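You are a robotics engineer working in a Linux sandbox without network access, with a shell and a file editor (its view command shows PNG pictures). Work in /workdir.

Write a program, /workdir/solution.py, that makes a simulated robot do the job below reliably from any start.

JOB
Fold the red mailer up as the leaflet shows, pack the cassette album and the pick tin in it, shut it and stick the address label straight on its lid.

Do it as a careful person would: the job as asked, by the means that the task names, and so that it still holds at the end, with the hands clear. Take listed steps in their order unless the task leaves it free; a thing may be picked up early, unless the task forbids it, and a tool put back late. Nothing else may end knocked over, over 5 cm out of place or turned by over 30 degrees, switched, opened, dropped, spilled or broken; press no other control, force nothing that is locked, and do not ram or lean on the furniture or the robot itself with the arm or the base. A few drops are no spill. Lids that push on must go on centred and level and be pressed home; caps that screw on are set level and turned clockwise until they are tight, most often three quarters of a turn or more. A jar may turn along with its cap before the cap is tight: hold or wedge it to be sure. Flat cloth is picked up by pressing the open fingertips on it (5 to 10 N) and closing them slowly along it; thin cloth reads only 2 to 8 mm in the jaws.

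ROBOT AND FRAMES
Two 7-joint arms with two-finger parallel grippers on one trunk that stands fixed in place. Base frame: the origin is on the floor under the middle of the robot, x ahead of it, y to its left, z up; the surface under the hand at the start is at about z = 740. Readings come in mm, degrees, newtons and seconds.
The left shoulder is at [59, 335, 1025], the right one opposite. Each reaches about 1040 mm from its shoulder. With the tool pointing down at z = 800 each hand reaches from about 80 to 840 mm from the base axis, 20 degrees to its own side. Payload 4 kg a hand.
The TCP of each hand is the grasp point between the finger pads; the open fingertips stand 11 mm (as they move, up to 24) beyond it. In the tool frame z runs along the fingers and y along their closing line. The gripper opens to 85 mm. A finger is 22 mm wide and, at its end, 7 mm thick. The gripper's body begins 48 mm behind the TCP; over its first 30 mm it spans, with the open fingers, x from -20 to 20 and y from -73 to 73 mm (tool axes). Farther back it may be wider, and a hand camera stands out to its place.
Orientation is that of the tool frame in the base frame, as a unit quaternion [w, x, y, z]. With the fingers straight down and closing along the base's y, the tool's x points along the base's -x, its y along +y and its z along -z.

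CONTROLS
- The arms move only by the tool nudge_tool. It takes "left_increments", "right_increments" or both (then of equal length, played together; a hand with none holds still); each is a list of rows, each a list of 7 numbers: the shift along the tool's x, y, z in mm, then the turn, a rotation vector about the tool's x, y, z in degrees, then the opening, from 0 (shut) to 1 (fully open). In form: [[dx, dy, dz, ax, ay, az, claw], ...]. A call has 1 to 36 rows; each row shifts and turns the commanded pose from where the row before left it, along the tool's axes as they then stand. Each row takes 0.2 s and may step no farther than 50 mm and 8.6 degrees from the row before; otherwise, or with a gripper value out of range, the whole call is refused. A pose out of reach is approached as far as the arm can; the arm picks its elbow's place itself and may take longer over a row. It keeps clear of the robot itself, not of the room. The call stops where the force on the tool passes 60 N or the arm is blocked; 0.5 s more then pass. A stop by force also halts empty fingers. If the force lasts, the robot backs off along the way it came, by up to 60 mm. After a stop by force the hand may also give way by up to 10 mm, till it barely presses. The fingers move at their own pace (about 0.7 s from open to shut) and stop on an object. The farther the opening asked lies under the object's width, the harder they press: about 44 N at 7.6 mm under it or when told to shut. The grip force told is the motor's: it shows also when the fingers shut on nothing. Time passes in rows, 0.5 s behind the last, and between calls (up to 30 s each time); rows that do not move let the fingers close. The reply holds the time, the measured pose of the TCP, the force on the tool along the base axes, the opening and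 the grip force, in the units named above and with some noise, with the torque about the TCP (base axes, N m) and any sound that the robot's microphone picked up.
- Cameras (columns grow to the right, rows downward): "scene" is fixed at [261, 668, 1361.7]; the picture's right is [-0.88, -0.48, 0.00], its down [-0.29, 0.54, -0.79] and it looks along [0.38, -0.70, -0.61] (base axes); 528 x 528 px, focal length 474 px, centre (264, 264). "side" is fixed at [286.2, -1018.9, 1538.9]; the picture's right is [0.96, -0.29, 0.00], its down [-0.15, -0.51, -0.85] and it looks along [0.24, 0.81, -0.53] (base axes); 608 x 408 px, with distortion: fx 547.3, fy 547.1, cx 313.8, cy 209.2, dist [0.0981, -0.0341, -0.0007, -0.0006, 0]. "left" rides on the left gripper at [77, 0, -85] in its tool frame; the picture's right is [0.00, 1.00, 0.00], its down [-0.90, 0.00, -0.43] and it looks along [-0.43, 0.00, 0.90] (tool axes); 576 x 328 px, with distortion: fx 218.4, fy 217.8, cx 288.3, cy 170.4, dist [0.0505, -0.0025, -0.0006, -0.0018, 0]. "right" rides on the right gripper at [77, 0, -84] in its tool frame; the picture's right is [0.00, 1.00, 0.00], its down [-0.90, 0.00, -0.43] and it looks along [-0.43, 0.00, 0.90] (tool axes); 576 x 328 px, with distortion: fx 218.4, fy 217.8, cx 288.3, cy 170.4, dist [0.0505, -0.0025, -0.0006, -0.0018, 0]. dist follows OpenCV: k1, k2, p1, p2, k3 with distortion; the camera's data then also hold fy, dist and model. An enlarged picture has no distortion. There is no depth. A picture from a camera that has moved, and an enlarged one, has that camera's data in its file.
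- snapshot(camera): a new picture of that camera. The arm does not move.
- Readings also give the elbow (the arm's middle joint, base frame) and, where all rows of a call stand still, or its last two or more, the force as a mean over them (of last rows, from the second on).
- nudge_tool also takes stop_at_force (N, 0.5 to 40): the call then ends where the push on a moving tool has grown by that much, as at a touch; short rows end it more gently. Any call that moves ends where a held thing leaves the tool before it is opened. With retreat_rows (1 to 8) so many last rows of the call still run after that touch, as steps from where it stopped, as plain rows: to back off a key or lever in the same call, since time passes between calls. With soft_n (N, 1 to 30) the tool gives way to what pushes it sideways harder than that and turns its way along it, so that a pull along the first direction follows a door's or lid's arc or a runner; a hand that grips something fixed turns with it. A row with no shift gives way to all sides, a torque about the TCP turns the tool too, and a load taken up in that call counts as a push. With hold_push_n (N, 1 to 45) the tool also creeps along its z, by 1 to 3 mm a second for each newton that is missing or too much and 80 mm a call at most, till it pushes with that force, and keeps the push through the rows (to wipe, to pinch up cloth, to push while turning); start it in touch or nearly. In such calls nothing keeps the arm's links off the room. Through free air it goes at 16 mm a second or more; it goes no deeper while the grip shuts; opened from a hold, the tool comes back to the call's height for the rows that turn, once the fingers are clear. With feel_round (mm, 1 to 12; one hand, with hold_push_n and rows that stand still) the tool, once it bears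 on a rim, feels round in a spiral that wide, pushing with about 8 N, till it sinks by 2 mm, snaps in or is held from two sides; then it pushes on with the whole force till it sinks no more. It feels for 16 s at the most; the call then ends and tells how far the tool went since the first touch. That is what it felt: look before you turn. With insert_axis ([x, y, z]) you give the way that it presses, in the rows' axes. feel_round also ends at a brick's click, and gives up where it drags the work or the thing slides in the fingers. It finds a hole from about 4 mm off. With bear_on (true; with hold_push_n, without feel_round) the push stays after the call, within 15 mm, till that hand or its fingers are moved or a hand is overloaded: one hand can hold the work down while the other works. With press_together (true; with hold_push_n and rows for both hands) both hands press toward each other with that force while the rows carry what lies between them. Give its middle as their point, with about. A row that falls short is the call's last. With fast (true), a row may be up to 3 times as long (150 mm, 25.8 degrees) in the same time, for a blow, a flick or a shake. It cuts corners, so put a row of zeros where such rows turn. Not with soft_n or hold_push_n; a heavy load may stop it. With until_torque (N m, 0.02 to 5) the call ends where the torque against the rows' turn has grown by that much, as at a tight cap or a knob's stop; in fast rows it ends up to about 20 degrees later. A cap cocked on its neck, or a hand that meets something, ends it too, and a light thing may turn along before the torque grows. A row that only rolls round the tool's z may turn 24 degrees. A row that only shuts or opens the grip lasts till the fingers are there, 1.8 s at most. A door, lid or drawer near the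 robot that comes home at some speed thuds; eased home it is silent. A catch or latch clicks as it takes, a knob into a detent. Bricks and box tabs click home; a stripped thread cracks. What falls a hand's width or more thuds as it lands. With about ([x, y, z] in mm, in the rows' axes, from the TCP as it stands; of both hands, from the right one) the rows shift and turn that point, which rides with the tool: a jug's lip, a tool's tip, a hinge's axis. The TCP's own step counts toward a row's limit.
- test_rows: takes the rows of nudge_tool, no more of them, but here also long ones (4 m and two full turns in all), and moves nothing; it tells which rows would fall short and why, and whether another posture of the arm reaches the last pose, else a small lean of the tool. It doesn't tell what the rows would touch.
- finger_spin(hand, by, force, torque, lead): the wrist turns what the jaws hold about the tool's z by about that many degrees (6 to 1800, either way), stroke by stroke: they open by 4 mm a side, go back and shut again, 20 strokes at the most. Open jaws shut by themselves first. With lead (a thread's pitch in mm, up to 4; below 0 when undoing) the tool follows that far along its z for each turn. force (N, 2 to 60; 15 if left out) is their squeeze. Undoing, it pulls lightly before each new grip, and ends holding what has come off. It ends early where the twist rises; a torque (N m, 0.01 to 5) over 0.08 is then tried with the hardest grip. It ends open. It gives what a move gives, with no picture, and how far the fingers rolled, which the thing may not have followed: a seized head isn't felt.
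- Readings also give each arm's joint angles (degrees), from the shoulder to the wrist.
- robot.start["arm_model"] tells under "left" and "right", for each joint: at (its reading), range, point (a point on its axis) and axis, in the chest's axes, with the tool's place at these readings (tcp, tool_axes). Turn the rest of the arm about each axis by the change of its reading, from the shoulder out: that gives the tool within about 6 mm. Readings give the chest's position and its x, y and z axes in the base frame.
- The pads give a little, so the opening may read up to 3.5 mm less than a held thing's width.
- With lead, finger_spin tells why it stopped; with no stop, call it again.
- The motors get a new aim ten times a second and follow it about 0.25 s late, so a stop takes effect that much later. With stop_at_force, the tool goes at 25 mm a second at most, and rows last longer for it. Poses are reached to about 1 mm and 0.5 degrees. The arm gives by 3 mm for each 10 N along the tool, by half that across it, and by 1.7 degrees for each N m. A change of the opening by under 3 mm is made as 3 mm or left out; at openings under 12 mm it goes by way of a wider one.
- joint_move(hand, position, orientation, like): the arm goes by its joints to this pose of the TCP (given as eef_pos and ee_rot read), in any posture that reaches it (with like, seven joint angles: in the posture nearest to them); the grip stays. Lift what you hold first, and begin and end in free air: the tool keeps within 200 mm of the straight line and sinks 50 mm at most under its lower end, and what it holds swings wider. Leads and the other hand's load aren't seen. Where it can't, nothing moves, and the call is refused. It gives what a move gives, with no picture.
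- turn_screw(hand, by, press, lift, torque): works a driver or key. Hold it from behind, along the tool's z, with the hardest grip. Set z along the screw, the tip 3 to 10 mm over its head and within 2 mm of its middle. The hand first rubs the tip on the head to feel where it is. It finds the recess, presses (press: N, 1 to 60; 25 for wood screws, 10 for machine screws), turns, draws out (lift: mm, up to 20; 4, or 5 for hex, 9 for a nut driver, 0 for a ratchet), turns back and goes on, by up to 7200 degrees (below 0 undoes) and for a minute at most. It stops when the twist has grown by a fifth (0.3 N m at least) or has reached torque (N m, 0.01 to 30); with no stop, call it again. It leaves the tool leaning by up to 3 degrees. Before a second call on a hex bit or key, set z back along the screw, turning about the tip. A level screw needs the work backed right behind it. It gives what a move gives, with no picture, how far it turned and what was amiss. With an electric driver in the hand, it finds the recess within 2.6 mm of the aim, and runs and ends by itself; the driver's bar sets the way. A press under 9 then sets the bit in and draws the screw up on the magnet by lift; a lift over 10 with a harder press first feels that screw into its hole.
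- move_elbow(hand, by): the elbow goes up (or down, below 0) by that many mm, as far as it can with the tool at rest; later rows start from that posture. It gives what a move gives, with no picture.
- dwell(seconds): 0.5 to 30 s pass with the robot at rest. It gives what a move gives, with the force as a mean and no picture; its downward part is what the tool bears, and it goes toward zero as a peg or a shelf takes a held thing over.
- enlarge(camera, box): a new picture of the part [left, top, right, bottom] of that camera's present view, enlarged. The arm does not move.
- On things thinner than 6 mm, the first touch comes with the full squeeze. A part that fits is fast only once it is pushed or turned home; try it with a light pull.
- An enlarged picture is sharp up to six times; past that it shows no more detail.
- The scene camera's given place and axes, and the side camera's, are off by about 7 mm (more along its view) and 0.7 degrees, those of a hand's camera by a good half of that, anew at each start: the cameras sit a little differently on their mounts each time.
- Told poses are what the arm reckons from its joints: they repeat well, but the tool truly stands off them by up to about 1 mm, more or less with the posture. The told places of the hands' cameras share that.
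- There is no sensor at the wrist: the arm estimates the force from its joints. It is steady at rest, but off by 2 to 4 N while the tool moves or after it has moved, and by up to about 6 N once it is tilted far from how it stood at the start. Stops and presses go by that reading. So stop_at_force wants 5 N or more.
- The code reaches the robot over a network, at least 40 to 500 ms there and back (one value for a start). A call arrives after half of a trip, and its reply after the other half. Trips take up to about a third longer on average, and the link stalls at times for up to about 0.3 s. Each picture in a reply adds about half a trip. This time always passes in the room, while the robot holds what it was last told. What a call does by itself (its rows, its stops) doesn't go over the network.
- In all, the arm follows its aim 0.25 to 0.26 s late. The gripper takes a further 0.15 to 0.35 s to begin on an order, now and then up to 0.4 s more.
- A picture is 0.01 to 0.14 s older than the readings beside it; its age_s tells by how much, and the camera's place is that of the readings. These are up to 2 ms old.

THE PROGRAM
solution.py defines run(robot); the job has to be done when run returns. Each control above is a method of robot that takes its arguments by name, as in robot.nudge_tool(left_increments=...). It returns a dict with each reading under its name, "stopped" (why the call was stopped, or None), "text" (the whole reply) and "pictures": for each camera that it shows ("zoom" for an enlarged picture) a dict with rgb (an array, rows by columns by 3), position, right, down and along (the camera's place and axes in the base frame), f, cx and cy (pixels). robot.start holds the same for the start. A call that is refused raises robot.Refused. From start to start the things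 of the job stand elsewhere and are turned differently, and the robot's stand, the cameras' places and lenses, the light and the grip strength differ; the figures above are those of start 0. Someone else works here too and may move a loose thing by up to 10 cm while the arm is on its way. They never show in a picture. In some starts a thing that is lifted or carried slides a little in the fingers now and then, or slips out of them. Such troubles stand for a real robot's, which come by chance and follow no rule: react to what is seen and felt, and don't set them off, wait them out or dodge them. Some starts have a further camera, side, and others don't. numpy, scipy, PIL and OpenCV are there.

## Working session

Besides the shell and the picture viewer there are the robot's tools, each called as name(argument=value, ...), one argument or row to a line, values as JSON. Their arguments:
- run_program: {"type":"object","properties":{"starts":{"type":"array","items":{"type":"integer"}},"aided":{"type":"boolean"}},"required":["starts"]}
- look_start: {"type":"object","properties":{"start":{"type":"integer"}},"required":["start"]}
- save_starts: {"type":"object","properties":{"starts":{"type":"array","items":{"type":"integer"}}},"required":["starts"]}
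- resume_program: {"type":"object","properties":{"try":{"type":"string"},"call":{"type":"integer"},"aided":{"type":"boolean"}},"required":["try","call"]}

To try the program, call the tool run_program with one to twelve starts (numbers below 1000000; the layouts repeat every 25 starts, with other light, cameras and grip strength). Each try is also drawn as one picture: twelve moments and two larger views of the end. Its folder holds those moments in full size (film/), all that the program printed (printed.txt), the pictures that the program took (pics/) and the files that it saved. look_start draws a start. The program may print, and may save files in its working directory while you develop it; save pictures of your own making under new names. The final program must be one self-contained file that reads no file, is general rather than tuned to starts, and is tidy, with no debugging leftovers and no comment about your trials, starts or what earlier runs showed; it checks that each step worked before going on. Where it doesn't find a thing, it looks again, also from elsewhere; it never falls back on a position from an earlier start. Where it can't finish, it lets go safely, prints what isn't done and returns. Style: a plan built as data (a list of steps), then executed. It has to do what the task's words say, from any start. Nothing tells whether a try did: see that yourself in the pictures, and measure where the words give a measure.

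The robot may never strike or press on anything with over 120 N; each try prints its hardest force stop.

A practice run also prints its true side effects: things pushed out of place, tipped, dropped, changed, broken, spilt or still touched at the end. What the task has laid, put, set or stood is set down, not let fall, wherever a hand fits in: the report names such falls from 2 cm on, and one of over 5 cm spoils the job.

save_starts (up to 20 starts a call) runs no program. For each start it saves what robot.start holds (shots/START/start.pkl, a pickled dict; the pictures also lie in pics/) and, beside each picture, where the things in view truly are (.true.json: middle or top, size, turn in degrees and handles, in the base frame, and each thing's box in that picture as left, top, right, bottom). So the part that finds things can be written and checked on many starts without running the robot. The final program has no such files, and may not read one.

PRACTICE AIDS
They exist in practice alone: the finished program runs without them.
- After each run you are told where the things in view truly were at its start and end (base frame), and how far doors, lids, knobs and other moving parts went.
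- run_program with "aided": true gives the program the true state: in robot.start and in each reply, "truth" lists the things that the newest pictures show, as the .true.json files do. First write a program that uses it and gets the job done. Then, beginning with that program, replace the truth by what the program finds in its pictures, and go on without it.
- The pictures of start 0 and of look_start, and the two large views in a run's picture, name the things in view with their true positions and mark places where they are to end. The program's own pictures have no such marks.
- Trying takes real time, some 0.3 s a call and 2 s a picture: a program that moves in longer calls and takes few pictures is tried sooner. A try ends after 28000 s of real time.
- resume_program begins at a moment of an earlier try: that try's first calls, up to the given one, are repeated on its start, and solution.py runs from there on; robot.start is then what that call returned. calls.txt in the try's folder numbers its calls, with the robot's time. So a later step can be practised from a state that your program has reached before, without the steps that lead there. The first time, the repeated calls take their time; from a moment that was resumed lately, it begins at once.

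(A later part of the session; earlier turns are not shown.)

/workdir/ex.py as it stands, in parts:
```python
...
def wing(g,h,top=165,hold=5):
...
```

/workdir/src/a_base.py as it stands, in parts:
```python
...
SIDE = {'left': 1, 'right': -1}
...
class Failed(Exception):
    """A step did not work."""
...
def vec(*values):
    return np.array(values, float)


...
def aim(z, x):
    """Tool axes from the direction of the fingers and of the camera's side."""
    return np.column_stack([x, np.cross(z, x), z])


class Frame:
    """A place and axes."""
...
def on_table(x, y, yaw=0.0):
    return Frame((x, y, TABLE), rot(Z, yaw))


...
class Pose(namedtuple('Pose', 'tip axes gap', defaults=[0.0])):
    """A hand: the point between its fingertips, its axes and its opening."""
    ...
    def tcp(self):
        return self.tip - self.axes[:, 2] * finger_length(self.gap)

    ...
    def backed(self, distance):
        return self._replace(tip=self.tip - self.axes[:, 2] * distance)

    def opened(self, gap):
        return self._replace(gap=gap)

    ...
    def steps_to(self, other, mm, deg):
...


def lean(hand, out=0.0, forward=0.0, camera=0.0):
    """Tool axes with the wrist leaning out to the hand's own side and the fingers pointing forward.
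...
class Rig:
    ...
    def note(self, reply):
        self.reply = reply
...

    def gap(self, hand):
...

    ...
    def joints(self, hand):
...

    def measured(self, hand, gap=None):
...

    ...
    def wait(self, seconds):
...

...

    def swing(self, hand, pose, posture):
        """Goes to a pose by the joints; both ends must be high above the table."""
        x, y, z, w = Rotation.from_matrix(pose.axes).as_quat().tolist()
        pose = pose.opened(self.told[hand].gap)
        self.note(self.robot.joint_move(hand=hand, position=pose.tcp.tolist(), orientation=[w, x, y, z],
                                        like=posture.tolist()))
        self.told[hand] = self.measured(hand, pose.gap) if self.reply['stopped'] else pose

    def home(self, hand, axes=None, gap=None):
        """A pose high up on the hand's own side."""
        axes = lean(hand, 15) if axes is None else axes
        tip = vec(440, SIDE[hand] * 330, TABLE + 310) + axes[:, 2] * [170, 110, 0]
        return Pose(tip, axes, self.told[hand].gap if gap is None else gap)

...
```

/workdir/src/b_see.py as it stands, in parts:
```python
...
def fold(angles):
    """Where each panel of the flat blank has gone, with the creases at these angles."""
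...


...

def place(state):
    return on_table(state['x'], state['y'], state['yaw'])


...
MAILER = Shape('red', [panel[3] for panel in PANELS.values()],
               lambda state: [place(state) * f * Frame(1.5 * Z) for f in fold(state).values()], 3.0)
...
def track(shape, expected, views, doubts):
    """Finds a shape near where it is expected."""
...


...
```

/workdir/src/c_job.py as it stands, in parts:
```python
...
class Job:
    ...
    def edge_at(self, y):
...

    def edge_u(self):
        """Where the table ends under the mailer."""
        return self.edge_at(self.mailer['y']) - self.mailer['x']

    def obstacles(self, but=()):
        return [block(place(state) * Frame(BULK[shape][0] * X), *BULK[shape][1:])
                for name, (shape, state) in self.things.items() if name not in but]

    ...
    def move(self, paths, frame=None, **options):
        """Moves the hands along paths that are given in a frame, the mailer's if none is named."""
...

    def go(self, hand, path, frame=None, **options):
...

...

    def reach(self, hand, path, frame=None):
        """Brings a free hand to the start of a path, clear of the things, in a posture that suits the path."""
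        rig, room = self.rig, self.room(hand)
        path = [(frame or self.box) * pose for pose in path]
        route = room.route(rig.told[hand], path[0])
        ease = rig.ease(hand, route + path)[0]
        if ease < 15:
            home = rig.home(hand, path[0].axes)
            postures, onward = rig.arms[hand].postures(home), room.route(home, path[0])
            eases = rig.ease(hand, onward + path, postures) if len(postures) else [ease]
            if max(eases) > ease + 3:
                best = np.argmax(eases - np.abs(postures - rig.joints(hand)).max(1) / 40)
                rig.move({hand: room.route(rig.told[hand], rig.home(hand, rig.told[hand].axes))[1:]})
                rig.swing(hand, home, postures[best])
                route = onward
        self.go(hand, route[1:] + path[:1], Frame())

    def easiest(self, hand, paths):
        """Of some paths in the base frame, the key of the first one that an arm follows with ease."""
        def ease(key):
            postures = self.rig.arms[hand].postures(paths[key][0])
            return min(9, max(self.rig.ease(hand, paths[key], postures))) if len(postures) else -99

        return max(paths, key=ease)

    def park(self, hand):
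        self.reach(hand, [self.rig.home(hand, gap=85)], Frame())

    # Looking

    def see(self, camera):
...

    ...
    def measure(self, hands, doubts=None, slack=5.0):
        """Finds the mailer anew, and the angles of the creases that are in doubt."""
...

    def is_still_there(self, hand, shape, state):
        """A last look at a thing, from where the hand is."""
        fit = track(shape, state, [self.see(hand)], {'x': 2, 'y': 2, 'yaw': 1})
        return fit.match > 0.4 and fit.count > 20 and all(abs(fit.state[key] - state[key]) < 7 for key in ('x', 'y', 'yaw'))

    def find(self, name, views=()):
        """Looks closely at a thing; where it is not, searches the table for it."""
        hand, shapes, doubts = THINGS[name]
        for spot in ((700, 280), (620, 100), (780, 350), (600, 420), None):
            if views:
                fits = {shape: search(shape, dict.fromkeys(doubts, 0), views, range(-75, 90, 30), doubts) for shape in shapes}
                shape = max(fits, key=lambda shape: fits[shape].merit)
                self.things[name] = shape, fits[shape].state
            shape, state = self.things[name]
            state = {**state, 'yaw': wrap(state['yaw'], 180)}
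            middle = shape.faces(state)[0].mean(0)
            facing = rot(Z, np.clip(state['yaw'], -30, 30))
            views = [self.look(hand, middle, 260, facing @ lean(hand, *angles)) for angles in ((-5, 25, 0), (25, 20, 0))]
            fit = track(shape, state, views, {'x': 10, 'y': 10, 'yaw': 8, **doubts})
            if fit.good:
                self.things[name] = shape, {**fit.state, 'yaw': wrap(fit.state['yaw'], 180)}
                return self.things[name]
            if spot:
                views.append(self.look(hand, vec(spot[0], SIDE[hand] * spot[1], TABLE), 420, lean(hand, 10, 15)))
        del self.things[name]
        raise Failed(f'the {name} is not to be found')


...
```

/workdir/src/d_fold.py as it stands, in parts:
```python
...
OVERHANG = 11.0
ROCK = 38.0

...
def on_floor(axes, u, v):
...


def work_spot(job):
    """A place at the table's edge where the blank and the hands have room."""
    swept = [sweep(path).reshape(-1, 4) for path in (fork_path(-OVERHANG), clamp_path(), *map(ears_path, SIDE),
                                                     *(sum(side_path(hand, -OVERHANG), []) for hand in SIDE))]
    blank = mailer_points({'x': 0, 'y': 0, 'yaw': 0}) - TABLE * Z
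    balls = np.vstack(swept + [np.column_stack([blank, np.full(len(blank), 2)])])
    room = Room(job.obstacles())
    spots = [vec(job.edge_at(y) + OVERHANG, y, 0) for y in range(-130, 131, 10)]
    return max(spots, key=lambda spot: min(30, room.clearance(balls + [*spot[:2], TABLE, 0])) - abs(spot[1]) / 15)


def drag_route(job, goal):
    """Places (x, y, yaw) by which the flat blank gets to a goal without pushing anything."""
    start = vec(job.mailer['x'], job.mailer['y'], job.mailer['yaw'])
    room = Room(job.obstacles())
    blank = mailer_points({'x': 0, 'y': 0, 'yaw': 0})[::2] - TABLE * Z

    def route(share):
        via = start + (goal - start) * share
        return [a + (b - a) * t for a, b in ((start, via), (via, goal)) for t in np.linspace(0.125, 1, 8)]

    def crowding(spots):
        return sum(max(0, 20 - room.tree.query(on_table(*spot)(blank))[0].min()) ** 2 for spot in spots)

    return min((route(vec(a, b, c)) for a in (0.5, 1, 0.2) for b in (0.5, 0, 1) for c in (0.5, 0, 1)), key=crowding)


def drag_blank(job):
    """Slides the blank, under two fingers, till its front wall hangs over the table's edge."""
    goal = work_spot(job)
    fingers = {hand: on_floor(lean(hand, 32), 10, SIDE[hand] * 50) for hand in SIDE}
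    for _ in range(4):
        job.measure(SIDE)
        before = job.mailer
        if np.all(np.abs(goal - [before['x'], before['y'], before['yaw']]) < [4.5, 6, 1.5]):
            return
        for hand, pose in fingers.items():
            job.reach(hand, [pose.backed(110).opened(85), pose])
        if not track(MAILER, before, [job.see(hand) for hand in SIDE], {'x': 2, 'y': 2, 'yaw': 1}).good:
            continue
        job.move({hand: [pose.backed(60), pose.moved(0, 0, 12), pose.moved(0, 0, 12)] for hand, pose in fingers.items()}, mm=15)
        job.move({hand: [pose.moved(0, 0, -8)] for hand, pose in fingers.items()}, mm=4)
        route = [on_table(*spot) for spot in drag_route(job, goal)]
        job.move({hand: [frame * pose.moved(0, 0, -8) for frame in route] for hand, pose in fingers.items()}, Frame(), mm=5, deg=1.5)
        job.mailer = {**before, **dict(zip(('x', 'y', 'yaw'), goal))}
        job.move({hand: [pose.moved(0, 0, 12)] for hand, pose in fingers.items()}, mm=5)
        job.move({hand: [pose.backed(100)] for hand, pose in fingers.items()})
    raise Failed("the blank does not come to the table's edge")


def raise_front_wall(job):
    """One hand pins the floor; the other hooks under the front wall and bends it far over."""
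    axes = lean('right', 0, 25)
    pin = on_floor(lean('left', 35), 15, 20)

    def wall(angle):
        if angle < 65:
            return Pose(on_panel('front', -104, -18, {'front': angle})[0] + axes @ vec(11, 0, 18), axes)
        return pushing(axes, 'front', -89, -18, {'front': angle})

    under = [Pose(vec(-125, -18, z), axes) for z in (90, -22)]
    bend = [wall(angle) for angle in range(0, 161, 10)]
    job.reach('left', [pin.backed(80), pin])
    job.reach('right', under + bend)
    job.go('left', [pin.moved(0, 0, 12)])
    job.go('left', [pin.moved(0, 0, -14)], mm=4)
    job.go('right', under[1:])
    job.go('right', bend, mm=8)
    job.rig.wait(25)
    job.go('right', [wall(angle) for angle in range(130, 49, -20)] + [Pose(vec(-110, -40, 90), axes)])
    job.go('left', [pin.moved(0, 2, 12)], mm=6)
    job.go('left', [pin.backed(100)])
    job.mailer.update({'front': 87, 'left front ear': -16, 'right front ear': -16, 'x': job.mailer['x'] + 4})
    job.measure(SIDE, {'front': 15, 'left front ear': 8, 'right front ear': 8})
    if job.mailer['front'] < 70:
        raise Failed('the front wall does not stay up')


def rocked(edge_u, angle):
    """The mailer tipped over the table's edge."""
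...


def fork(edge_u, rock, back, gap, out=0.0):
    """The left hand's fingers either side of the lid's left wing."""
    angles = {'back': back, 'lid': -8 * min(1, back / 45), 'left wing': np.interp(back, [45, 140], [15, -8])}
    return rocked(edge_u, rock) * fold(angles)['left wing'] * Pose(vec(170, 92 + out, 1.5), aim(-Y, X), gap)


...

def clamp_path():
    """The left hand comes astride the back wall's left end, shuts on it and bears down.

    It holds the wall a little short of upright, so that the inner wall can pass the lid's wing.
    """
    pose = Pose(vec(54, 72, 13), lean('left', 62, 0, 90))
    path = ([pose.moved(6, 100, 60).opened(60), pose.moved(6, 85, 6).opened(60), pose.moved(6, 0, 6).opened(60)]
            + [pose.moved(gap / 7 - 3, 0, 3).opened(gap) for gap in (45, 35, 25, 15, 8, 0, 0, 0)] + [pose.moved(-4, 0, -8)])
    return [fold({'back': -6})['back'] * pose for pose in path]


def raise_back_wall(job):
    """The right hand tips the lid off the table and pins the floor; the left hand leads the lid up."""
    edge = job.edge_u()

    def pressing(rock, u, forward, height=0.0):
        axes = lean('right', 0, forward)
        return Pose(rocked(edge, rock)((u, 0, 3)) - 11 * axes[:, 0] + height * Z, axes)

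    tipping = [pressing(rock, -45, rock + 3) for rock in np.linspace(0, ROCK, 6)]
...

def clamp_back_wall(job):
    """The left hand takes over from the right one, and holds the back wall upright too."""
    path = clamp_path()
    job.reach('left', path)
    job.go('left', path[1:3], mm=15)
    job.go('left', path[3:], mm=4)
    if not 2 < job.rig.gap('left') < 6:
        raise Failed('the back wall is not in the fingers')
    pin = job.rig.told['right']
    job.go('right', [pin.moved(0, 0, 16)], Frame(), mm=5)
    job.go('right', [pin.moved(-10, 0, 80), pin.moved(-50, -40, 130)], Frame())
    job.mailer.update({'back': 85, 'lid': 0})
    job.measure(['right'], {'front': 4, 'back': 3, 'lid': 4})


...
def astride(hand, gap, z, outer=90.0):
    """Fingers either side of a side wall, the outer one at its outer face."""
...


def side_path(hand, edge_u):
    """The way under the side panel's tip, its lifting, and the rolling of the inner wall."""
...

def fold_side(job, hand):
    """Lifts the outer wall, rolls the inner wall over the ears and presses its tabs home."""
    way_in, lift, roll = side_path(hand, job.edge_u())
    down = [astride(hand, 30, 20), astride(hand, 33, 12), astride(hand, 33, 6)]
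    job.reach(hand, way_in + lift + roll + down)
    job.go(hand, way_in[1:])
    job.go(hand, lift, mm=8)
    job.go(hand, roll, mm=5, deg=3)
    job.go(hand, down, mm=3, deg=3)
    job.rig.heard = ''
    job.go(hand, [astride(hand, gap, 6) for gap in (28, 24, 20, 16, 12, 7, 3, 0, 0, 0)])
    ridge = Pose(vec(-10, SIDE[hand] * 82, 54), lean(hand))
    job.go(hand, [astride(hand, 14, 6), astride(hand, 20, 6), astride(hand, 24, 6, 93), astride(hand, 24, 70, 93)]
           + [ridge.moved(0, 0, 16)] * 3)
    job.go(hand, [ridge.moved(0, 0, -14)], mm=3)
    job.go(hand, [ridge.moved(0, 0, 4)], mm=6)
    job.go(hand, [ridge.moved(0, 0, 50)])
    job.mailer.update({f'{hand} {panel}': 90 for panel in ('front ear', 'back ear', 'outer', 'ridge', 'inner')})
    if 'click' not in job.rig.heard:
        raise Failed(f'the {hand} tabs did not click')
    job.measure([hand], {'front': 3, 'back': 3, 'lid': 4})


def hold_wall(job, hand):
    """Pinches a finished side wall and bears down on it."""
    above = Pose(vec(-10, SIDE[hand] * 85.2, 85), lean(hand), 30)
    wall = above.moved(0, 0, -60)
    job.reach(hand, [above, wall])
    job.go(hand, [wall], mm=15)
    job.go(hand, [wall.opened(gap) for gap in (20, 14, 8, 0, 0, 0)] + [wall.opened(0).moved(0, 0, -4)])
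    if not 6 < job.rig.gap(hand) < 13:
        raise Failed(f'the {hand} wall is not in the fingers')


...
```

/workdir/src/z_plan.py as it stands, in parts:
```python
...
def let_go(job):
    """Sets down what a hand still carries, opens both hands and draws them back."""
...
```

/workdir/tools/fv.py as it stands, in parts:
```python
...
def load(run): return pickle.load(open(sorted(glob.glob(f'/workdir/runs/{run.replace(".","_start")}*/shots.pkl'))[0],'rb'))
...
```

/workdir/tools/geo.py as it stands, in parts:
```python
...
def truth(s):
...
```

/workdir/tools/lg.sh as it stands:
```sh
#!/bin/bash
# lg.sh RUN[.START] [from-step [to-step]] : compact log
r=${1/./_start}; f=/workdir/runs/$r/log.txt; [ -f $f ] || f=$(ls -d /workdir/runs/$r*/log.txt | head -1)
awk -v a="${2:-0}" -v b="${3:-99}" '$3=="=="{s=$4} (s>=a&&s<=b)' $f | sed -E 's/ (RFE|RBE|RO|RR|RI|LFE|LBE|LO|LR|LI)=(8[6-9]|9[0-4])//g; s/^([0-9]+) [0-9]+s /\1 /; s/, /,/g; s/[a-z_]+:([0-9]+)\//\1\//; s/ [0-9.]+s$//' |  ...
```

```bash
cd /workdir && W=190 tools/lg.sh 079.5 1 1; W=190 tools/lg.sh 079.4 2 3; W=190 tools/lg.sh 079.2 3 4
```

```text
50 == 1 bring the blank to the table's edge
54   FIT3 drag_blank:1003 MAILER x=636.2(-0.8) y=-168.3(+0.7) yaw=13.9(-0.1) m=0.99 n=601
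58   FIT4 drag_blank:1009 MAILER x=635.6(-1.4) y=-168.5(+0.5) yaw=13.9(-0.1) m=0.98 n=652
59 drag_blank:1011 l[10,50,18] F[-1,0,2] e0 g0.0 r[10,-50,19] F[1,-3,0] e0 g0.0 T(637,-169,14)   
60 drag_blank:1012 l[10,49,5] F[0,3,8] e6 g0.0 r[10,-50,4] F[-2,-4,7] e5 g0.0 T(637,-169,14)   
61 drag_blank:1014 l[-52,134,4] F[2,-1,8] e6 g0.0 r[-75,36,4] F[4,-6,8] e7 g0.0 T(550,-107,5)   
62 drag_blank:1016 l[11,50,19] F[1,2,0] e1 g0.0 r[10,-50,19] F[1,-3,-1] e0 g0.0 T(547,-106,5)   
63 drag_blank:1017 l[10,103,92] F[0,2,0] e1 g0.0 r[10,-104,92] F[0,-3,0] e1 g0.0 T(547,-106,5)   
67   FIT5 drag_blank:1003 MAILER x=546.1(-0.9) y=-105.9(+0.1) yaw=4.7(-0.3) m=0.99 n=622
71   FIT6 drag_blank:1009 MAILER x=545.7(-1.3) y=-106.1(-0.1) yaw=4.7(-0.3) m=0.97 n=653
72 drag_blank:1011 l[10,50,19] F[0,2,2] e1 g0.0 r[10,-50,19] F[0,-2,0] e0 g0.0 T(547,-106,5)   
73 drag_blank:1012 l[10,49,4] F[0,3,9] e6 g0.0 r[10,-50,4] F[-2,-4,8] e5 g0.0 T(548,-106,5)   
74 drag_blank:1014 l[9,53,4] F[-1,1,9] e6 g0.0 r[5,-46,4] F[5,-5,7] e7 g0.0 T(545,-103,4)   
75 drag_blank:1016 l[10,51,19] F[1,1,-1] e1 g0.0 r[11,-50,19] F[1,-3,0] e1 g0.0 T(544,-102,3)   
76 drag_blank:1017 l[10,103,92] F[0,2,0] e1 g0.0 r[10,-103,92] F[1,-3,0] e1 g0.0 T(544,-102,3)   
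80   FIT7 drag_blank:1003 MAILER x=542.5(-1.5) y=-102.1(-0.1) yaw=3.1(+0.1) m=0.99 n=601
84   FIT8 drag_blank:1009 MAILER x=542.0(-2.0) y=-102.4(-0.4) yaw=3.1(+0.1) m=0.95 n=652
85 drag_blank:1011 l[10,50,18] F[0,3,1] e0 g0.0 r[10,-49,18] F[0,-3,0] e1 g0.0 T(544,-102,3)   
86 drag_blank:1012 l[10,50,4] F[-2,4,10] e5 g0.0 r[10,-50,4] F[-1,-3,8] e5 g0.0 T(544,-103,3)   
87 drag_blank:1014 l[10,50,4] F[-1,2,9] e6 g0.0 r[9,-49,4] F[5,-4,6] e7 g0.0 T(544,-103,3)   
88 drag_blank:1016 l[10,50,19] F[0,2,1] e0 g0.0 r[10,-50,19] F[0,-3,0] e0 g0.0 T(549,-102,-11)   
89 drag_blank:1017 l[10,103,92] F[0,1,0] e1 g0.0 r[10,-103,92] F[0,-2,-1] e0 g0.0 T(549,-102,-11)   
93   FIT9 drag_blank:1003 MAILER x=547.1(-1.9) y=-101.8(+0.2) yaw=-10.6(+0.4) m=0.98 n=639
97   FIT10 drag_blank:1009 MAILER x=547.2(-1.8) y=-101.3(+0.7) yaw=-10.7(+0.3) m=0.96 n=651
98 drag_blank:1011 l[10,50,18] F[0,0,0] e0 g0.0 r[10,-50,19] F[-2,-1,1] e1 g0.0 T(549,-102,-11)   
99 drag_blank:1012 l[10,50,4] F[-2,3,8] e5 g0.0 r[10,-49,4] F[-2,-3,10] e5 g0.0 T(549,-102,-11)   
100 drag_blank:1014 l[-2,51,4] F[4,0,7] e7 g0.0 r[11,-47,4] F[-2,-6,10] e5 g0.0 T(549,-102,-11)   
101 drag_blank:1016 l[10,50,18] F[1,2,0] e0 g0.0 r[10,-50,19] F[1,-2,-1] e1 g0.0 T(548,-102,-10)   
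102 drag_blank:1017 l[10,102,91] F[0,2,0] e1 g0.0 r[11,-103,92] F[0,-1,0] e1 g0.0 T(548,-102,-10)   
102 FAILED the blank does not come to the table's edge ['drag_blank:1018']
102 END failed at 1 bring the blank to the table's edge: the blank does not come to the table's edge T(548,-102,-10)  cassette[853,137,774] y39 t0 tin[598,176,750] y-6 t0 label[745,-376,816]
68 == 2 raise the front wall
71 raise_front_wall:1035 l[16,19,19] F[-1,-1,1] e2 g0.0 T(492,-70,0)   
72 raise_front_wall:1036 l[16,19,4] F[-5,5,21] e11 g0.0 T(493,-70,0)   
73 raise_front_wall:1037 r[-124,-18,-22] F[0,1,0] e1 g0.0 T(493,-70,0)   
74 raise_front_wall:1038 r[-25,-17,22] F[-12,-2,13] e7 g0.0 T(497,-72,1) FW=143 LFE=-17 RFE=-17  
76 raise_front_wall:1040 r[-110,-41,90] F[0,2,-1] e1 g0.0 T(497,-72,1) FW=88 LFE=-14 RFE=-14  
77 raise_front_wall:1041 l[16,22,19] F[-1,0,0] e1 g0.0 T(495,-71,1) FW=88 LFE=-14 RFE=-14  
78 raise_front_wall:1042 l[15,77,89] F[-1,0,0] e0 g0.0 T(495,-71,1) FW=88 LFE=-14 RFE=-14  
82 swing right [-68,61,-116,106,51,66,138] 
84   FIT8 raise_front_wall:1044 MAILER x=494.3(-0.7) y=-69.8(+1.2) yaw=1.0(+0.0) FW=91.2(+3.3) LFE=-14.8(-0.5) RFE=-14.3(+0.0) m=0.99 n=682
85 == 3 raise the back wall
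87 swing left [-41,35,-15,112,116,-84,-86] 
90 raise_back_wall:1090 r[-35,0,8] F[0,2,1] e1 g0.0 T(495,-71,1) FW=88 LFE=-14 RFE=-14  
91 raise_back_wall:1091 r[-31,0,-11] F[-2,1,2] e1 g0.0 T(479,-70,1 z0 t41) FW=87 LFE=-14 RFE=-14  
92 raise_back_wall:1092 l[128,91,115] F[-2,0,0] e1 g60.0 T(476,-70,1 z-3 t41) FW=87 LFE=-14 RFE=-14  
93 raise_back_wall:1093 l[128,91,116] F[-1,-2,2] e1 g3.2 T(472,-70,0 z-6 t40) FW=87 LFE=-14 LW=15 RFE=-14  
94 raise_back_wall:1096 r[6,0,19] F[0,1,4] e1 g0.0 T(471,-70,0 z-6 t37) FW=87 LFE=-14 LW=15 RFE=-14  
95 raise_back_wall:1097 l[132,92,86] F[-1,0,0] e1 g6.5 r[11,1,8] F[-6,-2,25] e11 g0.0 T(469,-70,0) FW=87 BW=31 L=10 LFE=-14 LW=13 RFE=-14  
96 raise_back_wall:1098 l[22,92,113] F[-3,-1,3] e1 g3.2 T(469,-70,0) FW=87 BW=86 L=15  
98 raise_back_wall:1100 l[117,91,99] F[-3,-1,1] e0 g6.1 T(470,-69,0) FW=87 BW=46 L=5 LFE=-14 LW=4 RFE=-14  
99 raise_back_wall:1101 l[104,170,109] F[-2,-2,2] e1 g45.6 T(470,-69,0) FW=87 BW=45 L=5 LFE=-14 LW=4 RFE=-14  
103   FIT9 raise_back_wall:1103 MAILER x=471.1(+1.1) y=-68.8(+0.2) yaw=0.5(+0.5) FW=86.9(-0.2) BW=47.3(+2.7) L=2.4(-2.3) LW=5.2(+1.5) m=0.93 n=506
103 FAILED the back wall does not stay up ['raise_back_wall:1105']
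103 END failed at 3 raise the back wall: the back wall does not stay up T(470,-69,0) FW=87 BW=45 L=5 LFE=-14 LW=4 RFE=-14 cassette[750,226,774] y36 t0 tin[609,302,750] y7 t0 label[727,-303,8
90 == 3 raise the back wall
92 swing left [-41,35,-16,112,117,-83,-86] 
95 raise_back_wall:1090 r[-34,0,8] F[1,0,-1] e1 g0.0 T(496,-57,0) FW=88 LFE=-13 RFE=-13  
96 raise_back_wall:1091 r[-32,0,-10] F[-1,1,1] e0 g0.0 T(485,-57,0 z6 t45) FW=87 LFE=-13 RFE=-13  
97 raise_back_wall:1092 l[128,91,117] F[-1,-3,2] e1 g60.5 T(485,-57,0 z5 t42) FW=87 LFE=-13 RFE=-13  
98 raise_back_wall:1093 l[128,91,118] F[1,-2,5] e1 g3.1 T(485,-57,0 z5 t40) FW=87 BW=-4 LFE=-13 LW=14 RFE=-13  
99 raise_back_wall:1096 r[6,0,21] F[1,4,2] e2 g0.0 T(484,-56,0 z4 t37) FW=87 LFE=-13 LW=15 RFE=-13  
100 raise_back_wall:1097 l[133,92,87] F[1,-3,1] e0 g6.3 r[12,0,8] F[-5,-3,20] e11 g0.0 T(486,-56,0) FW=87 BW=36 L=10 LFE=-13 LW=13 RFE=-13  
101 raise_back_wall:1098 l[23,92,114] F[0,-2,6] e1 g3.1 T(486,-56,0) FW=87 BW=97 L=5 RFE=-13  
103 raise_back_wall:1100 l[117,92,99] F[-2,-4,2] e1 g6.3 T(486,-56,0) FW=87 BW=53 LFE=-13 LW=4 RFE=-13  
104 raise_back_wall:1101 l[105,170,109] F[0,-2,3] e1 g45.1 T(486,-56,0) FW=87 BW=53 LFE=-13 RFE=-13  
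108   FIT9 raise_back_wall:1103 MAILER x=487.2(+1.2) y=-56.3(-0.3) yaw=0.3(+0.3) FW=86.2(-0.8) BW=54.4(+1.3) L=-0.7(-0.9) LW=2.2(+1.0) m=0.95 n=527
109 == 4 hold the back wall
111 clamp_back_wall:1112 l[62,71,18] F[0,-2,4] e1 g59.8 T(486,-56,0) FW=87 BW=53 LFE=-13  
112 clamp_back_wall:1113 l[55,72,17] F[2,1,23] e12 g2.8 T(486,-56,0) FW=87 BW=85 LFE=-13  
113 clamp_back_wall:1117 r[21,-2,12] F[-1,3,-2] e0 g0.0 T(486,-56,0) FW=87 BW=85 LFE=-13  
114 clamp_back_wall:1118 r[-30,-42,127] F[1,2,-1] e1 g0.0 T(486,-56,0) FW=87 BW=84 LFE=-13  
118   FIT10 clamp_back_wall:1120 MAILER x=487.0(+1.0) y=-56.7(-0.7) yaw=-0.1(-0.1) FW=86.2(-0.8) BW=84.8(+0.3) L=0.3(+0.0) m=0.97 n=521
```

```bash
cd /workdir && ls runs/079_start5 runs/079_start5/film; cat runs/079_start5/printed.txt; grep -a -h -i "short\|blocked\|reach" runs/07*/log.txt | grep -a -v "reach:" | cut -c1-300 | head; sed -n 86,90p runs/079_start5/calls.txt
```

```text
runs/079_start5:
calls.txt
film
film.png
log.txt
pics
printed.txt
shots.pkl
solution.py
state01.pkl

runs/079_start5/film:
00_0s.png
01_10s.png
02_35s.png
03_54s.png
04_72s.png
05_93s.png
06_120s.png
07_150s.png
08_168s.png
09_189s.png
10_226s.png
11_251s.png
failed at 1 bring the blank to the table's edge: the blank does not come to the table's edge 251s real 210s
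  File "solution.py", line 1700, in short
    def short(k): return {'front':'FW','back':'BW','lid':'L','flap':'TF'}[k] if ' ' not in k else ''.join(w[0] for w in k.split()).upper()
86 219.2 s nudge_tool
87 224.5 s nudge_tool
88 226.1 s nudge_tool
89 227.8 s nudge_tool
90 229.7 s nudge_tool
```

```bash
cd /workdir && W=190 tools/lg.sh 079.2 5 11 | cut -c1-190
```

```text
119 == 5 fold the right ears in
121 fold_ears:1139 r[-111,-120,31] F[2,1,-1] e1 g0.0 T(486,-56,0) BW=84 LFE=-13 RFE=-13  
122 fold_ears:1140 r[-34,-58,21] F[4,0,0] e1 g0.0 T(485,-56,0) FW=80 BW=84 RFE=155  
124 fold_ears:1142 r[-40,-115,20] F[2,0,0] e1 g0.0 T(485,-56,0) BW=84  
125 fold_ears:1139 r[95,-164,31] F[2,1,0] e1 g0.0 T(485,-56,0) BW=84  
126 fold_ears:1140 r[34,-58,20] F[2,-1,-1] e1 g0.0 T(484,-57,0) BW=84 RBE=166  
128 fold_ears:1142 r[39,-115,19] F[2,2,-1] e1 g0.0 T(485,-57,0) BW=84 RBE=98  
129 fold_ears:1144 r[20,-170,80] F[3,-1,0] e0 g0.0 T(485,-57,0) BW=84 LFE=-13  
133   FIT11 fold_ears:1145 MAILER x=486.0(+2.0) y=-57.8(-0.8) yaw=-0.2(-0.2) FW=78.1(-1.0) RFE=95.1(+4.8) RBE=95.1(-2.8) m=0.97 n=537
134 == 6 square the front wall
136 square_front_wall:1153 r[-85,-30,23] F[2,2,-3] e1 g0.0 T(484,-57,0) FW=79 BW=84 LFE=-13  
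137 square_front_wall:1154 r[-63,-31,37] F[-2,-1,0] e1 g0.0 T(485,-58,1) FW=93 BW=85 LFE=-13 RBE=98  
138 square_front_wall:1155 r[-100,-40,91] F[1,1,-2] e1 g0.0 T(485,-58,1) FW=88 BW=84 LFE=-13 RBE=98  
139 == 7 fold and lock the right wall
141 swing right [-10,12,13,101,138,-77,22] 
143 fold_side:1199 r[-24,-209,-41] F[2,-1,-2] e1 g39.9 T(484,-57,0) BW=84 LFE=-13  
144 fold_side:1200 r[-10,-111,68] F[2,0,-1] e0 g39.9 T(484,-57,0) BW=84 RBE=98 RO=84 RR=7 RI=6  
145 fold_side:1201 r[-9,-77,25] F[1,1,2] e2 g26.2 T(484,-57,0) BW=85 RI=52  
146 fold_side:1202 r[-9,-73,7] F[2,1,-1] e1 g33.6 T(484,-57,0) FW=88 BW=85 RI=57  
147 fold_side:1204 r[-9,-85,5] F[-1,1,-1] e1 g9.1 T(484,-58,0) FW=88 BW=84 RR=71 RI=109  
148 fold_side:1206 r[-9,-82,70] F[1,0,-1] e1 g0.0 T(484,-58,0) BW=84 RR=76 RI=103  
149 fold_side:1208 r[-9,-80,53] F[-6,-1,25] e13 g0.0 T(484,-58,0) BW=84  ['heard: click,click']
150 fold_side:1209 r[-10,-82,58] F[1,1,-3] e0 g0.0 T(484,-58,0) BW=84  
151 fold_side:1210 r[-10,-82,104] F[2,0,-1] e1 g0.0 T(484,-58,0) BW=84  
155 swing right [-13,18,11,100,136,-86,-8] 
157   FIT12 fold_side:1214 MAILER x=485.0(+1.0) y=-56.9(+1.1) yaw=-0.1(-0.1) FW=87.5(-0.2) BW=83.8(-0.6) L=1.3(+1.0) m=0.96 n=463
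158 == 8 hold the right wall
160 swing right [-53,31,-84,91,31,86,147] 
162 1230/hold_wall:1222 r[-10,-86,25] F[1,-1,0] e1 g30.4 T(483,-58,0) FW=88 BW=84  
163 1230/hold_wall:1223 r[-10,-86,25] F[-1,-4,8] e4 g9.4 T(483,-58,0) FW=88 BW=84  
164 change_hands:1232 l[51,72,11] F[-3,-2,6] e2 g30.4 T(485,-56,0) BW=84  
165 change_hands:1234 l[54,182,93] F[-1,-2,2] e0 g30.4 T(485,-55,0) FW=88 BW=84  
169   FIT13 change_hands:1235 MAILER x=486.3(+1.3) y=-55.8(-0.8) yaw=-0.1(-0.1) FW=87.8(+0.1) BW=84.6(+0.4) L=-0.2(-0.4) m=0.95 n=547
170 == 9 fold the left ears in
172 swing left [-30,19,-12,100,140,-82,32] 
174 fold_ears:1139 l[-110,120,31] F[1,-2,3] e1 g0.0 T(485,-55,0) FW=88 BW=84 LFE=-13  
175 fold_ears:1140 l[-33,58,20] F[1,-1,1] e1 g0.0 T(486,-55,0) FW=88 LFE=162  
177 fold_ears:1142 l[-38,115,20] F[-1,-2,4] e1 g0.0 T(485,-55,0) LFE=95  
178 fold_ears:1139 l[95,166,30] F[1,-1,3] e1 g0.0 T(485,-55,0) FW=88 BW=84  
179 fold_ears:1140 l[35,58,20] F[0,-1,3] e1 g0.0 T(486,-55,0) BW=84 LFE=95 LBE=162  
181 fold_ears:1142 l[39,116,19] F[0,-3,1] e0 g0.0 T(486,-55,0) LFE=95 LBE=96  
182 fold_ears:1144 l[20,171,80] F[0,-2,3] e1 g0.0 T(486,-55,0) FW=88 BW=84  
186   FIT14 fold_ears:1145 MAILER x=486.8(+0.8) y=-55.9(-0.9) yaw=-0.2(-0.2) FW=88.0(+0.3).8(-2.4) LBE=95.5(-0.4) m=0.94 n=551
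187 == 10 fold and lock the left wall
189 fold_side:1199 l[-25,209,-41] F[0,0,3] e1 g39.9 T(486,-55,0) FW=88 BW=84  
190 fold_side:1200 l[-10,111,69] F[-1,0,3] e1 g39.9 T(486,-55,0) LFE=95 LBE=96 LR=7 LI=6  
191 fold_side:1201 l[-10,77,26] F[-1,2,8] e3 g26.2 T(486,-56,0) LI=52  
192 fold_side:1202 l[-9,74,8] F[2,2,5] e2 g32.5 T(486,-56,0) FW=88 LI=61  
193 fold_side:1204 l[-10,85,7] F[0,0,3] e1 g9.1 T(486,-56,0) LR=71 LI=109  
194 fold_side:1206 l[-10,82,71] F[-1,0,3] e1 g0.0 T(486,-56,0) LR=74 LI=105  
195 fold_side:1208 l[-9,80,53] F[-5,4,25] e13 g0.0 T(486,-56,0)  ['heard: click,click']
196 fold_side:1209 l[-10,82,58] F[0,1,3] e1 g0.0 T(486,-56,0)  
197 fold_side:1210 l[-10,82,104] F[-1,0,3] e0 g0.0 T(486,-56,0) FW=87  
201   FIT15 fold_side:1214 MAILER x=487.1(+1.1) y=-57.9(-1.9) yaw=-0.1(-0.1) FW=86.9(-0.3) BW=84.8(+0.6) L=-0.4(-0.6) m=0.96 n=472
202 == 11 move the box in from the edge
203 move_inward:1289 r[-12,-84,28] F[-1,0,-1] e0 g9.4 T(485,-57,0) FW=87 BW=84  
204 move_inward:1291 r[-11,-84,24] F[2,0,4] e4 g9.4 T(559,-9,0) FW=87 BW=84  
208   FIT16 move_inward:1292 MAILER x=560.0(+2.0) y=-9.8(-1.8) yaw=-0.0(-0.0) BW=85.2(+1.0) L=-0.9(-1.1) m=0.95 n=468
```

```bash
cd /workdir && python3 - <<'E'
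import pickle,glob,numpy as np
for n in (0,1,2,3,4,5,6,7,9,10):
    shots,fits=pickle.load(open(f'runs/079_start{n}/shots.pkl','rb'))
    last={}
    out=[]
    for s in shots:
        for k in s['fresh']:
            if k.startswith('red mailer'): continue
            t=s['T'][k];c=np.array(t['centre'][:2]);y=t.get('yaw',0)
            if k in last and (np.linalg.norm(c-last[k][0])>3 or abs(y-last[k][1])>3): out.append(f"{k}@{s['n']} {(c-last[k][0]).round()} {y-last[k][1]:.0f}")
            last[k]=(c,y)
    print(n,shots[-1]['n'] if shots else 0,out)
print(list(last))
E
```

```text
0 85 []
1 22 []
2 273 []
3 273 []
4 103 []
5 97 []
6 83 []
7 300 []
9 381 ['cassette album@230 [-99.  71.] -33', 'cassette album@254 [-149. -416.] 1', 'pick tin@276 [  -7. -327.] 6', 'cassette album@292 [-10.   1.] 0', 'pick tin@292 [-10.   1.] 0', 'cassette album@313 [-4.  1.] 0', 'pick tin@313 [-4.  1.] 0', 'cassette album@333 [-29.  95.] 4', 'pick tin@333 [-31.  96.] 3', 'address label@371 [ 9. 38.] 1', 'cassette album@379 [35. 37.] 20', 'pick tin@379 [27. 34.] 19', 'address label@379 [-205.  296.] 36']
10 256 []
['cassette album', 'pick tin', 'address label', 'label feeder', 'leaflet', 'parts bin']
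```

```bash
cd /workdir && python3 - <<'E'
import sys;sys.path[:0]=['tools']
import geo
for n in range(25):
    T=geo.truth(n)
    print(n,' | '.join(f"{k[:9]} {[round(v) for v in t['centre']]} {t.get('yaw')}"+(f" {t.get('size')}" if n<1 or k not in ('leaflet','label feeder','red mailer') else '') for k,t in T.items() if not k.startswith('red mailer ') and k not in('cassette album','pick tin','address label')))
E
```

```text
0 red maile [629, 0, 741] -79.0 [176.0, 108.0, 3.0] | label fee [631, -324, 777] -116.0 [120.0, 118.0, 75.0]
1 red maile [635, 69, 741] -92.0 | label fee [632, -323, 777] -68.0
2 red maile [594, 12, 741] -89.0
3 red maile [609, 116, 741] -94.0
4 red maile [626, 10, 741] -79.0
5 red maile [637, -169, 741] -76.0 | label fee [795, -393, 777] -109.0
6 red maile [622, 0, 741] -103.0
7 red maile [593, 71, 741] -92.0 | label fee [774, -230, 777] -103.0
8 red maile [601, 23, 741] -89.0 | label fee [780, -256, 777] -115.0
9 red maile [621, 7, 741] -89.0
10 red maile [604, 15, 741] -90.0
11 red maile [592, -14, 741] -94.0 | label fee [727, -298, 777] -70.0
12 red maile [641, 78, 741] -113.0
13 red maile [627, 11, 741] -99.0 | label fee [759, -258, 777] -77.0
14 red maile [613, -23, 741] -115.0
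15 red maile [606, 1, 741] -89.0
16 red maile [612, 17, 741] -93.0 | label fee [746, -294, 777] -94.0
17 red maile [595, -31, 741] -84.0
18 red maile [626, -30, 741] -74.0 | label fee [623, -338, 777] -76.0
19 red maile [598, -20, 741] -84.0
20 red maile [607, 14, 741] -77.0
21 red maile [629, 70, 741] -99.0
22 red maile [633, 1, 741] -85.0
23 red maile [620, 30, 741] -92.0 | label fee [668, -325, 777] -66.0
24 red maile [614, 78, 741] -111.0
```

```bash
cd /workdir && python3 - <<'E'
import pickle,glob,numpy as np
for n in (0,1,2,3,4,5,6,7,9,10):
    shots,fits=pickle.load(open(f'runs/079_start{n}/shots.pkl','rb'))
    T=shots[-1]['T']
    print(n,' | '.join(f"{k} {[round(v) for v in t['centre']]} {t.get('yaw')} {t.get('size')}" for k,t in T.items() if not k.startswith('red mailer') and k not in('cassette album','pick tin','address label','label feeder')))
E
```

```text
0 leaflet [1012, 93, 873] -85.0 [420.0, 193.0, 265.0]
1 
2 parts bin [1050, 570, 802] -89.0 [150.0, 235.0, 125.0]
3 
4 
5 leaflet [1055, -33, 873] -93.0 [420.0, 193.0, 265.0]
6 
7 
9 leaflet [1021, 46, 873] -98.0 [420.0, 193.0, 265.0] | parts bin [1050, 570, 802] -89.0 [150.0, 235.0, 125.0]
10 leaflet [1024, 18, 873] -78.0 [420.0, 193.0, 265.0] | parts bin [1050, 570, 802] -89.0 [150.0, 235.0, 125.0]
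```

View /workdir/runs/079_start10/film/00_0s.png

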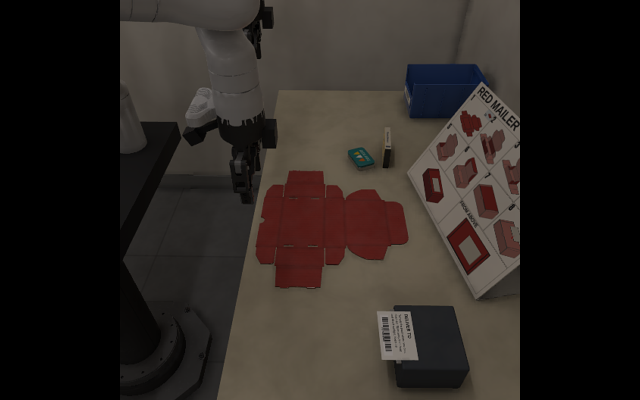

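```bash
cd /workdir && python3 - <<'E'
import re
def sub(path, old, new, count=1):
    s=open(path).read()
    assert s.count(old)>=1, (path, old[:60])
    assert count!=1 or s.count(old)==1, ('many', path, old[:60])
    open(path,'w').write(s.replace(old,new))
open('tools/ed.py','w').write('''def sub(path, old, new, count=1):
    path='/workdir/'+path;s=open(path).read()
    assert s.count(old)>=1, (path, old[:60])
    assert count!=1 or s.count(old)==1, ('many', path, old[:60])
    open(path,'w').write(s.replace(old,new))
def cut(path, start, end, new):
    path='/workdir/'+path;s=open(path).read()
    i=s.index(start);j=s.index(end,i+1) if end else len(s)
    open(path,'w').write(s[:i]+new+s[j:])
''')
import sys;sys.path.insert(0,'tools')
from ed import *
cut('src/a_base.py','    def swing(','    def home(','''    def swing(self, hand, pose, postures):
        """Goes to a pose by the joints, in the first posture that there is a way to; both ends must be high up."""
        x, y, z, w = Rotation.from_matrix(pose.axes).as_quat().tolist()
        pose = pose.opened(self.told[hand].gap)
        for posture in postures:
            try:
                self.note(self.robot.joint_move(hand=hand, position=pose.tcp.tolist(), orientation=[w, x, y, z],
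                                                like=posture.tolist()))
            except self.robot.Refused:
                continue
            self.told[hand] = pose
            self.settle(hand)
            return

    def settle(self, hand):
        """Whether a free hand is where it was told to be.  If not, its next move starts from where it is."""
        told = self.told[hand]
        for last in (False, True):
            if told.steps_to(self.measured(hand, told.gap), 2.0, 1.5) == 1:
                return True
            if not last:
                self.wait(0.6)
        self.told[hand] = self.measured(hand, told.gap)
        return False

''')
cut('src/c_job.py','    def edge_u(self','    def obstacles','''    def edge_u(self, v=0.0):
        """Where the table ends under the mailer."""
        return self.edge_at(self.mailer['y'] + v) - self.mailer['x'] + v * np.radians(self.mailer['yaw'])

''')
cut('src/c_job.py','    def reach(','    def easiest','''    def reach(self, hand, path, frame=None):
        """Brings a free hand to the start of a path, clear of the things, in a posture that suits the path."""
        rig, room = self.rig, self.room(hand)
        path = [(frame or self.box) * pose for pose in path]
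        ease = rig.ease(hand, room.route(rig.told[hand], path[0]) + path)[0]
        if ease < 15:
            home = rig.home(hand, path[0].axes)
            postures = rig.arms[hand].postures(home)
            eases = rig.ease(hand, room.route(home, path[0]) + path, postures) if len(postures) else np.zeros(0)
            order = np.argsort(np.abs(postures - rig.joints(hand)).max(1) / 40 - eases)
            better = postures[order][eases[order] > ease + 3]
            if len(better):
                rig.move({hand: room.route(rig.told[hand], rig.home(hand, rig.told[hand].axes))[1:]})
                rig.swing(hand, home, better[:12:2])
        self.go(hand, room.route(rig.told[hand], path[0])[1:] + path[:1], Frame())
        if not rig.settle(hand):
            self.go(hand, path[:1], Frame())
            rig.settle(hand)

    def approach(self, paths):
        """Brings hands to the starts of paths at the mailer while it lies loose, and follows it if it is moved."""
        for looks_left in (2, 1, 0):
            for hand, path in paths.items():
                self.reach(hand, path)
            if not looks_left or self.is_still_there(MAILER, self.mailer, [self.see(hand) for hand in paths]):
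                return
            self.measure(SIDE)

''')
cut('src/c_job.py','    def is_still_there(','    def find(','''    def is_still_there(self, shape, state, views):
        """A last check before a thing is touched."""
        fit = track(shape, state, views, {'x': 2, 'y': 2, 'yaw': 1})
        moved = [abs(fit.state[key] - state[key]) for key in ('x', 'y', 'yaw')]
        return fit.match > 0.5 and fit.count > 20 and np.all(np.less(moved, (6, 6, 3)))

''')
cut('src/d_fold.py','def drag_blank(','def raise_front_wall','''def is_at_edge(job, slack=1.0):
    return abs(job.edge_u() + OVERHANG) < 4 * slack and abs(job.mailer['yaw']) < 2 * slack


def drag_blank(job):
    """Slides the blank, under a finger on each side wall, till its front wall hangs over the table's edge."""
    goal = work_spot(job)
    fingers = {hand: on_floor(lean(hand, 8), 20, SIDE[hand] * 113) for hand in SIDE}
    job.measure(SIDE)
    for _ in range(5):
        if is_at_edge(job) and abs(job.mailer['y'] - goal[1]) < 8:
            return
        job.approach({hand: [pose.backed(110).opened(85), pose] for hand, pose in fingers.items()})
        job.move({hand: [pose.backed(60), pose.moved(0, 0, 12), pose.moved(0, 0, 12)] for hand, pose in fingers.items()}, mm=15)
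        job.move({hand: [pose.moved(0, 0, -8)] for hand, pose in fingers.items()}, mm=4)
        lag = np.clip(goal - [job.mailer[key] for key in PLACE], (-2, -2, -0.7), (2, 2, 0.7))
        route = [on_table(*spot) for spot in drag_route(job, goal + lag)]
        job.move({hand: [frame * pose.moved(0, 0, -8) for frame in route] for hand, pose in fingers.items()}, Frame(), mm=5, deg=1.5)
        job.mailer.update(zip(PLACE, goal + lag))
        job.move({hand: [pose.moved(0, 0, 12)] for hand, pose in fingers.items()}, mm=5)
        job.move({hand: [pose.backed(100)] for hand, pose in fingers.items()})
        job.measure(SIDE)
    if not is_at_edge(job, 1.5):
        raise Failed("the blank does not come to the table's edge")


def approach_at_edge(job, paths):
    job.approach(paths)
    if not is_at_edge(job, 2.5):
        raise Failed("the blank has been moved from the table's edge")


def start_over(job):
    let_go(job)
    drag_blank(job)


''')
sub('src/d_fold.py',"start = vec(job.mailer['x'], job.mailer['y'], job.mailer['yaw'])","start = vec(*(job.mailer[key] for key in PLACE))")
sub('src/d_fold.py','''    job.reach('left', [pin.backed(80), pin])
    job.reach('right', under + bend)
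''','''    approach_at_edge(job, {'left': [pin.backed(80), pin], 'right': under + bend})
''')
sub('src/d_fold.py','ROCK = 38.0','ROCK = 24.0')
cut('src/d_fold.py','def fork(','def clamp_path','''def fork(back, gap, out=0.0):
    """The left hand's fingers either side of the lid's left wing."""
    angles = {'back': back, 'lid': -8 * min(1, back / 45), 'left wing': np.interp(back, [0, 45, 140], [24, 15, -8])}
    return fold(angles)['left wing'] * Pose(vec(165, 92 + out, 1.5), aim(-Y, X), gap)


def fork_path(edge_u):
    """The fingers take the wing of the tipped blank, and keep it up while the floor comes down."""
    way_in = [fork(0, 56, 60).moved(0, 0, 40), fork(0, 56, 60), fork(0, 56)]
    return ([rocked(edge_u, ROCK) * pose for pose in way_in]
            + [rocked(edge_u, ROCK * (1 - t)) * fork(40 * t, 6) for t in np.linspace(0, 1, 9)])


def bending_path(start, far):
    return [fork(back, 6) for back in np.linspace(start, far, 14)]


''')
sub('src/d_fold.py','(fork_path(-OVERHANG), clamp_path(),','(fork_path(-OVERHANG) + bending_path(40, 115), clamp_path(),\n                                                    ')
cut('src/d_fold.py','def raise_back_wall','def clamp_back_wall','''def bend_back_wall(job, start, far, seconds):
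    """The left hand, which has the wing, leads the lid over and back, and lets go."""
    rest = 0.46 * far
    job.go('left', bending_path(start, far) + [fork(far, 1)] * 4, mm=15, deg=5)
    job.rig.wait(seconds)
    job.go('left', bending_path(far, rest + 5) + [fork(rest + 5, gap) for gap in (15, 30, 45)] + [fork(rest + 5, 45, 80)], mm=15)
    job.mailer.update({'back': rest, 'left wing': 6})
    job.measure(['left'], {'front': 4, 'back': 10, 'lid': 5, 'left wing': 6}, slack=9)


def lift_lid(job):
    """The right hand tips the lid off the table and then pins the floor; the left hand keeps the lid up."""
    edge = job.edge_u()

    def pressing(rock, u, forward):
        axes = lean('right', 0, forward)
        return Pose(rocked(edge, rock)((u, 0, 3)) - 11 * axes[:, 0], axes)

    tipping = [pressing(rock, -45, rock + 3) for rock in np.linspace(0, ROCK, 6)]
    lowering = [pressing(ROCK * (1 - t), 4, 30) for t in np.linspace(0, 1, 9)]
    lead = fork_path(edge)
    approach_at_edge(job, {'left': lead + bending_path(40, 115), 'right': [tipping[0].moved(0, 0, 80)] + tipping + lowering})
    job.go('right', [tipping[0].moved(0, 0, 5)], mm=20)
    job.go('right', tipping, mm=2, deg=3)
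    job.go('left', lead[1:3], mm=15)
    job.go('left', [lead[2].opened(gap) for gap in (45, 30, 15, 8, 2, 2, 2)])
    if job.rig.gap('left') < 2.4:
        raise Failed("the lid's wing is not in the fingers")
    job.go('right', [tipping[-1].backed(15), lowering[0].moved(0, 0, 12), lowering[0].moved(0, 0, 1)], mm=10)
    job.move({'left': lead[3:], 'right': lowering + [lowering[-1].moved(0, 0, -12)]}, mm=4, deg=4)
    bend_back_wall(job, 40, 105, 1)


def raise_back_wall(job):
    start = job.mailer['back'] + 4
    way_in = [fork(start, 45, 70), fork(start, 45)]
    job.reach('left', way_in + bending_path(start, 118))
    job.go('left', way_in[1:] + [fork(start, gap) for gap in (30, 15, 6)], mm=15)
    bend_back_wall(job, start, 118, 25)
    if job.mailer['back'] < 47:
        raise Failed('the back wall does not stay up')


''')
cut('src/d_fold.py','def fold_side','def hold_wall','''def fold_side(job, hand):
    """Lifts the outer wall, rolls the inner wall over the ears and presses its tabs home."""
    way_in, lift, roll = side_path(hand, job.edge_u(SIDE[hand] * 190))
    down = [astride(hand, 30, 20), astride(hand, 33, 12), astride(hand, 33, 6)]
    job.reach(hand, way_in + lift + roll + down)
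    job.go(hand, way_in[1:])
    job.go(hand, lift, mm=8)
    job.go(hand, roll, mm=5, deg=3)
    job.go(hand, down, mm=3, deg=3)
    job.rig.heard = ''
    job.go(hand, [astride(hand, gap, 6) for gap in (28, 24, 20, 16, 12, 7, 3, 0, 0, 0)])
    job.go(hand, [astride(hand, 14, 6), astride(hand, 20, 6), astride(hand, 24, 6, 93), astride(hand, 24, 70, 93)])
    for u in (-10, 5, -20):
        ridge = Pose(vec(u, SIDE[hand] * 82, 54), lean(hand))
        job.go(hand, [ridge.moved(0, 0, 16)] * 3)
        job.go(hand, [ridge.moved(0, 0, -14)], mm=3)
        job.go(hand, [ridge.moved(0, 0, 4)], mm=6)
        if job.rig.heard.count('click') >= 2:
            break
    job.go(hand, [ridge.moved(0, 0, 50)])
    job.mailer.update({f'{hand} {panel}': 90 for panel in ('front ear', 'back ear', 'outer', 'ridge', 'inner')})
    job.measure([hand], {'front': 3, 'back': 3, 'lid': 4, f'{hand} outer': 10})
    if 'click' not in job.rig.heard and job.mailer[f'{hand} outer'] < 84:
        raise Failed(f'the {hand} wall does not stay up')


''')
sub('src/b_see.py','def place(state):\n    return on_table(state[\'x\'], state[\'y\'], state[\'yaw\'])','PLACE = (\'x\', \'y\', \'yaw\')\n\n\ndef place(state):\n    return on_table(*(state[key] for key in PLACE))')
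for f in ('c_job','e_pack'): sub(f'src/{f}.py',"('x', 'y', 'yaw')",'PLACE',0)
E
grep -n "click" runs/079_start*/log.txt | sed -E "s/.*(start[0-9]+).*(\['heard.*)/\1 \2/" | sort | uniq -c
```

```text
      2 start10 ['heard: click, click']
      2 start2 ['heard: click, click']
      2 start3 ['heard: click, click']
      2 start7 ['heard: click, click']
      2 start9 ['heard: click, click']
```

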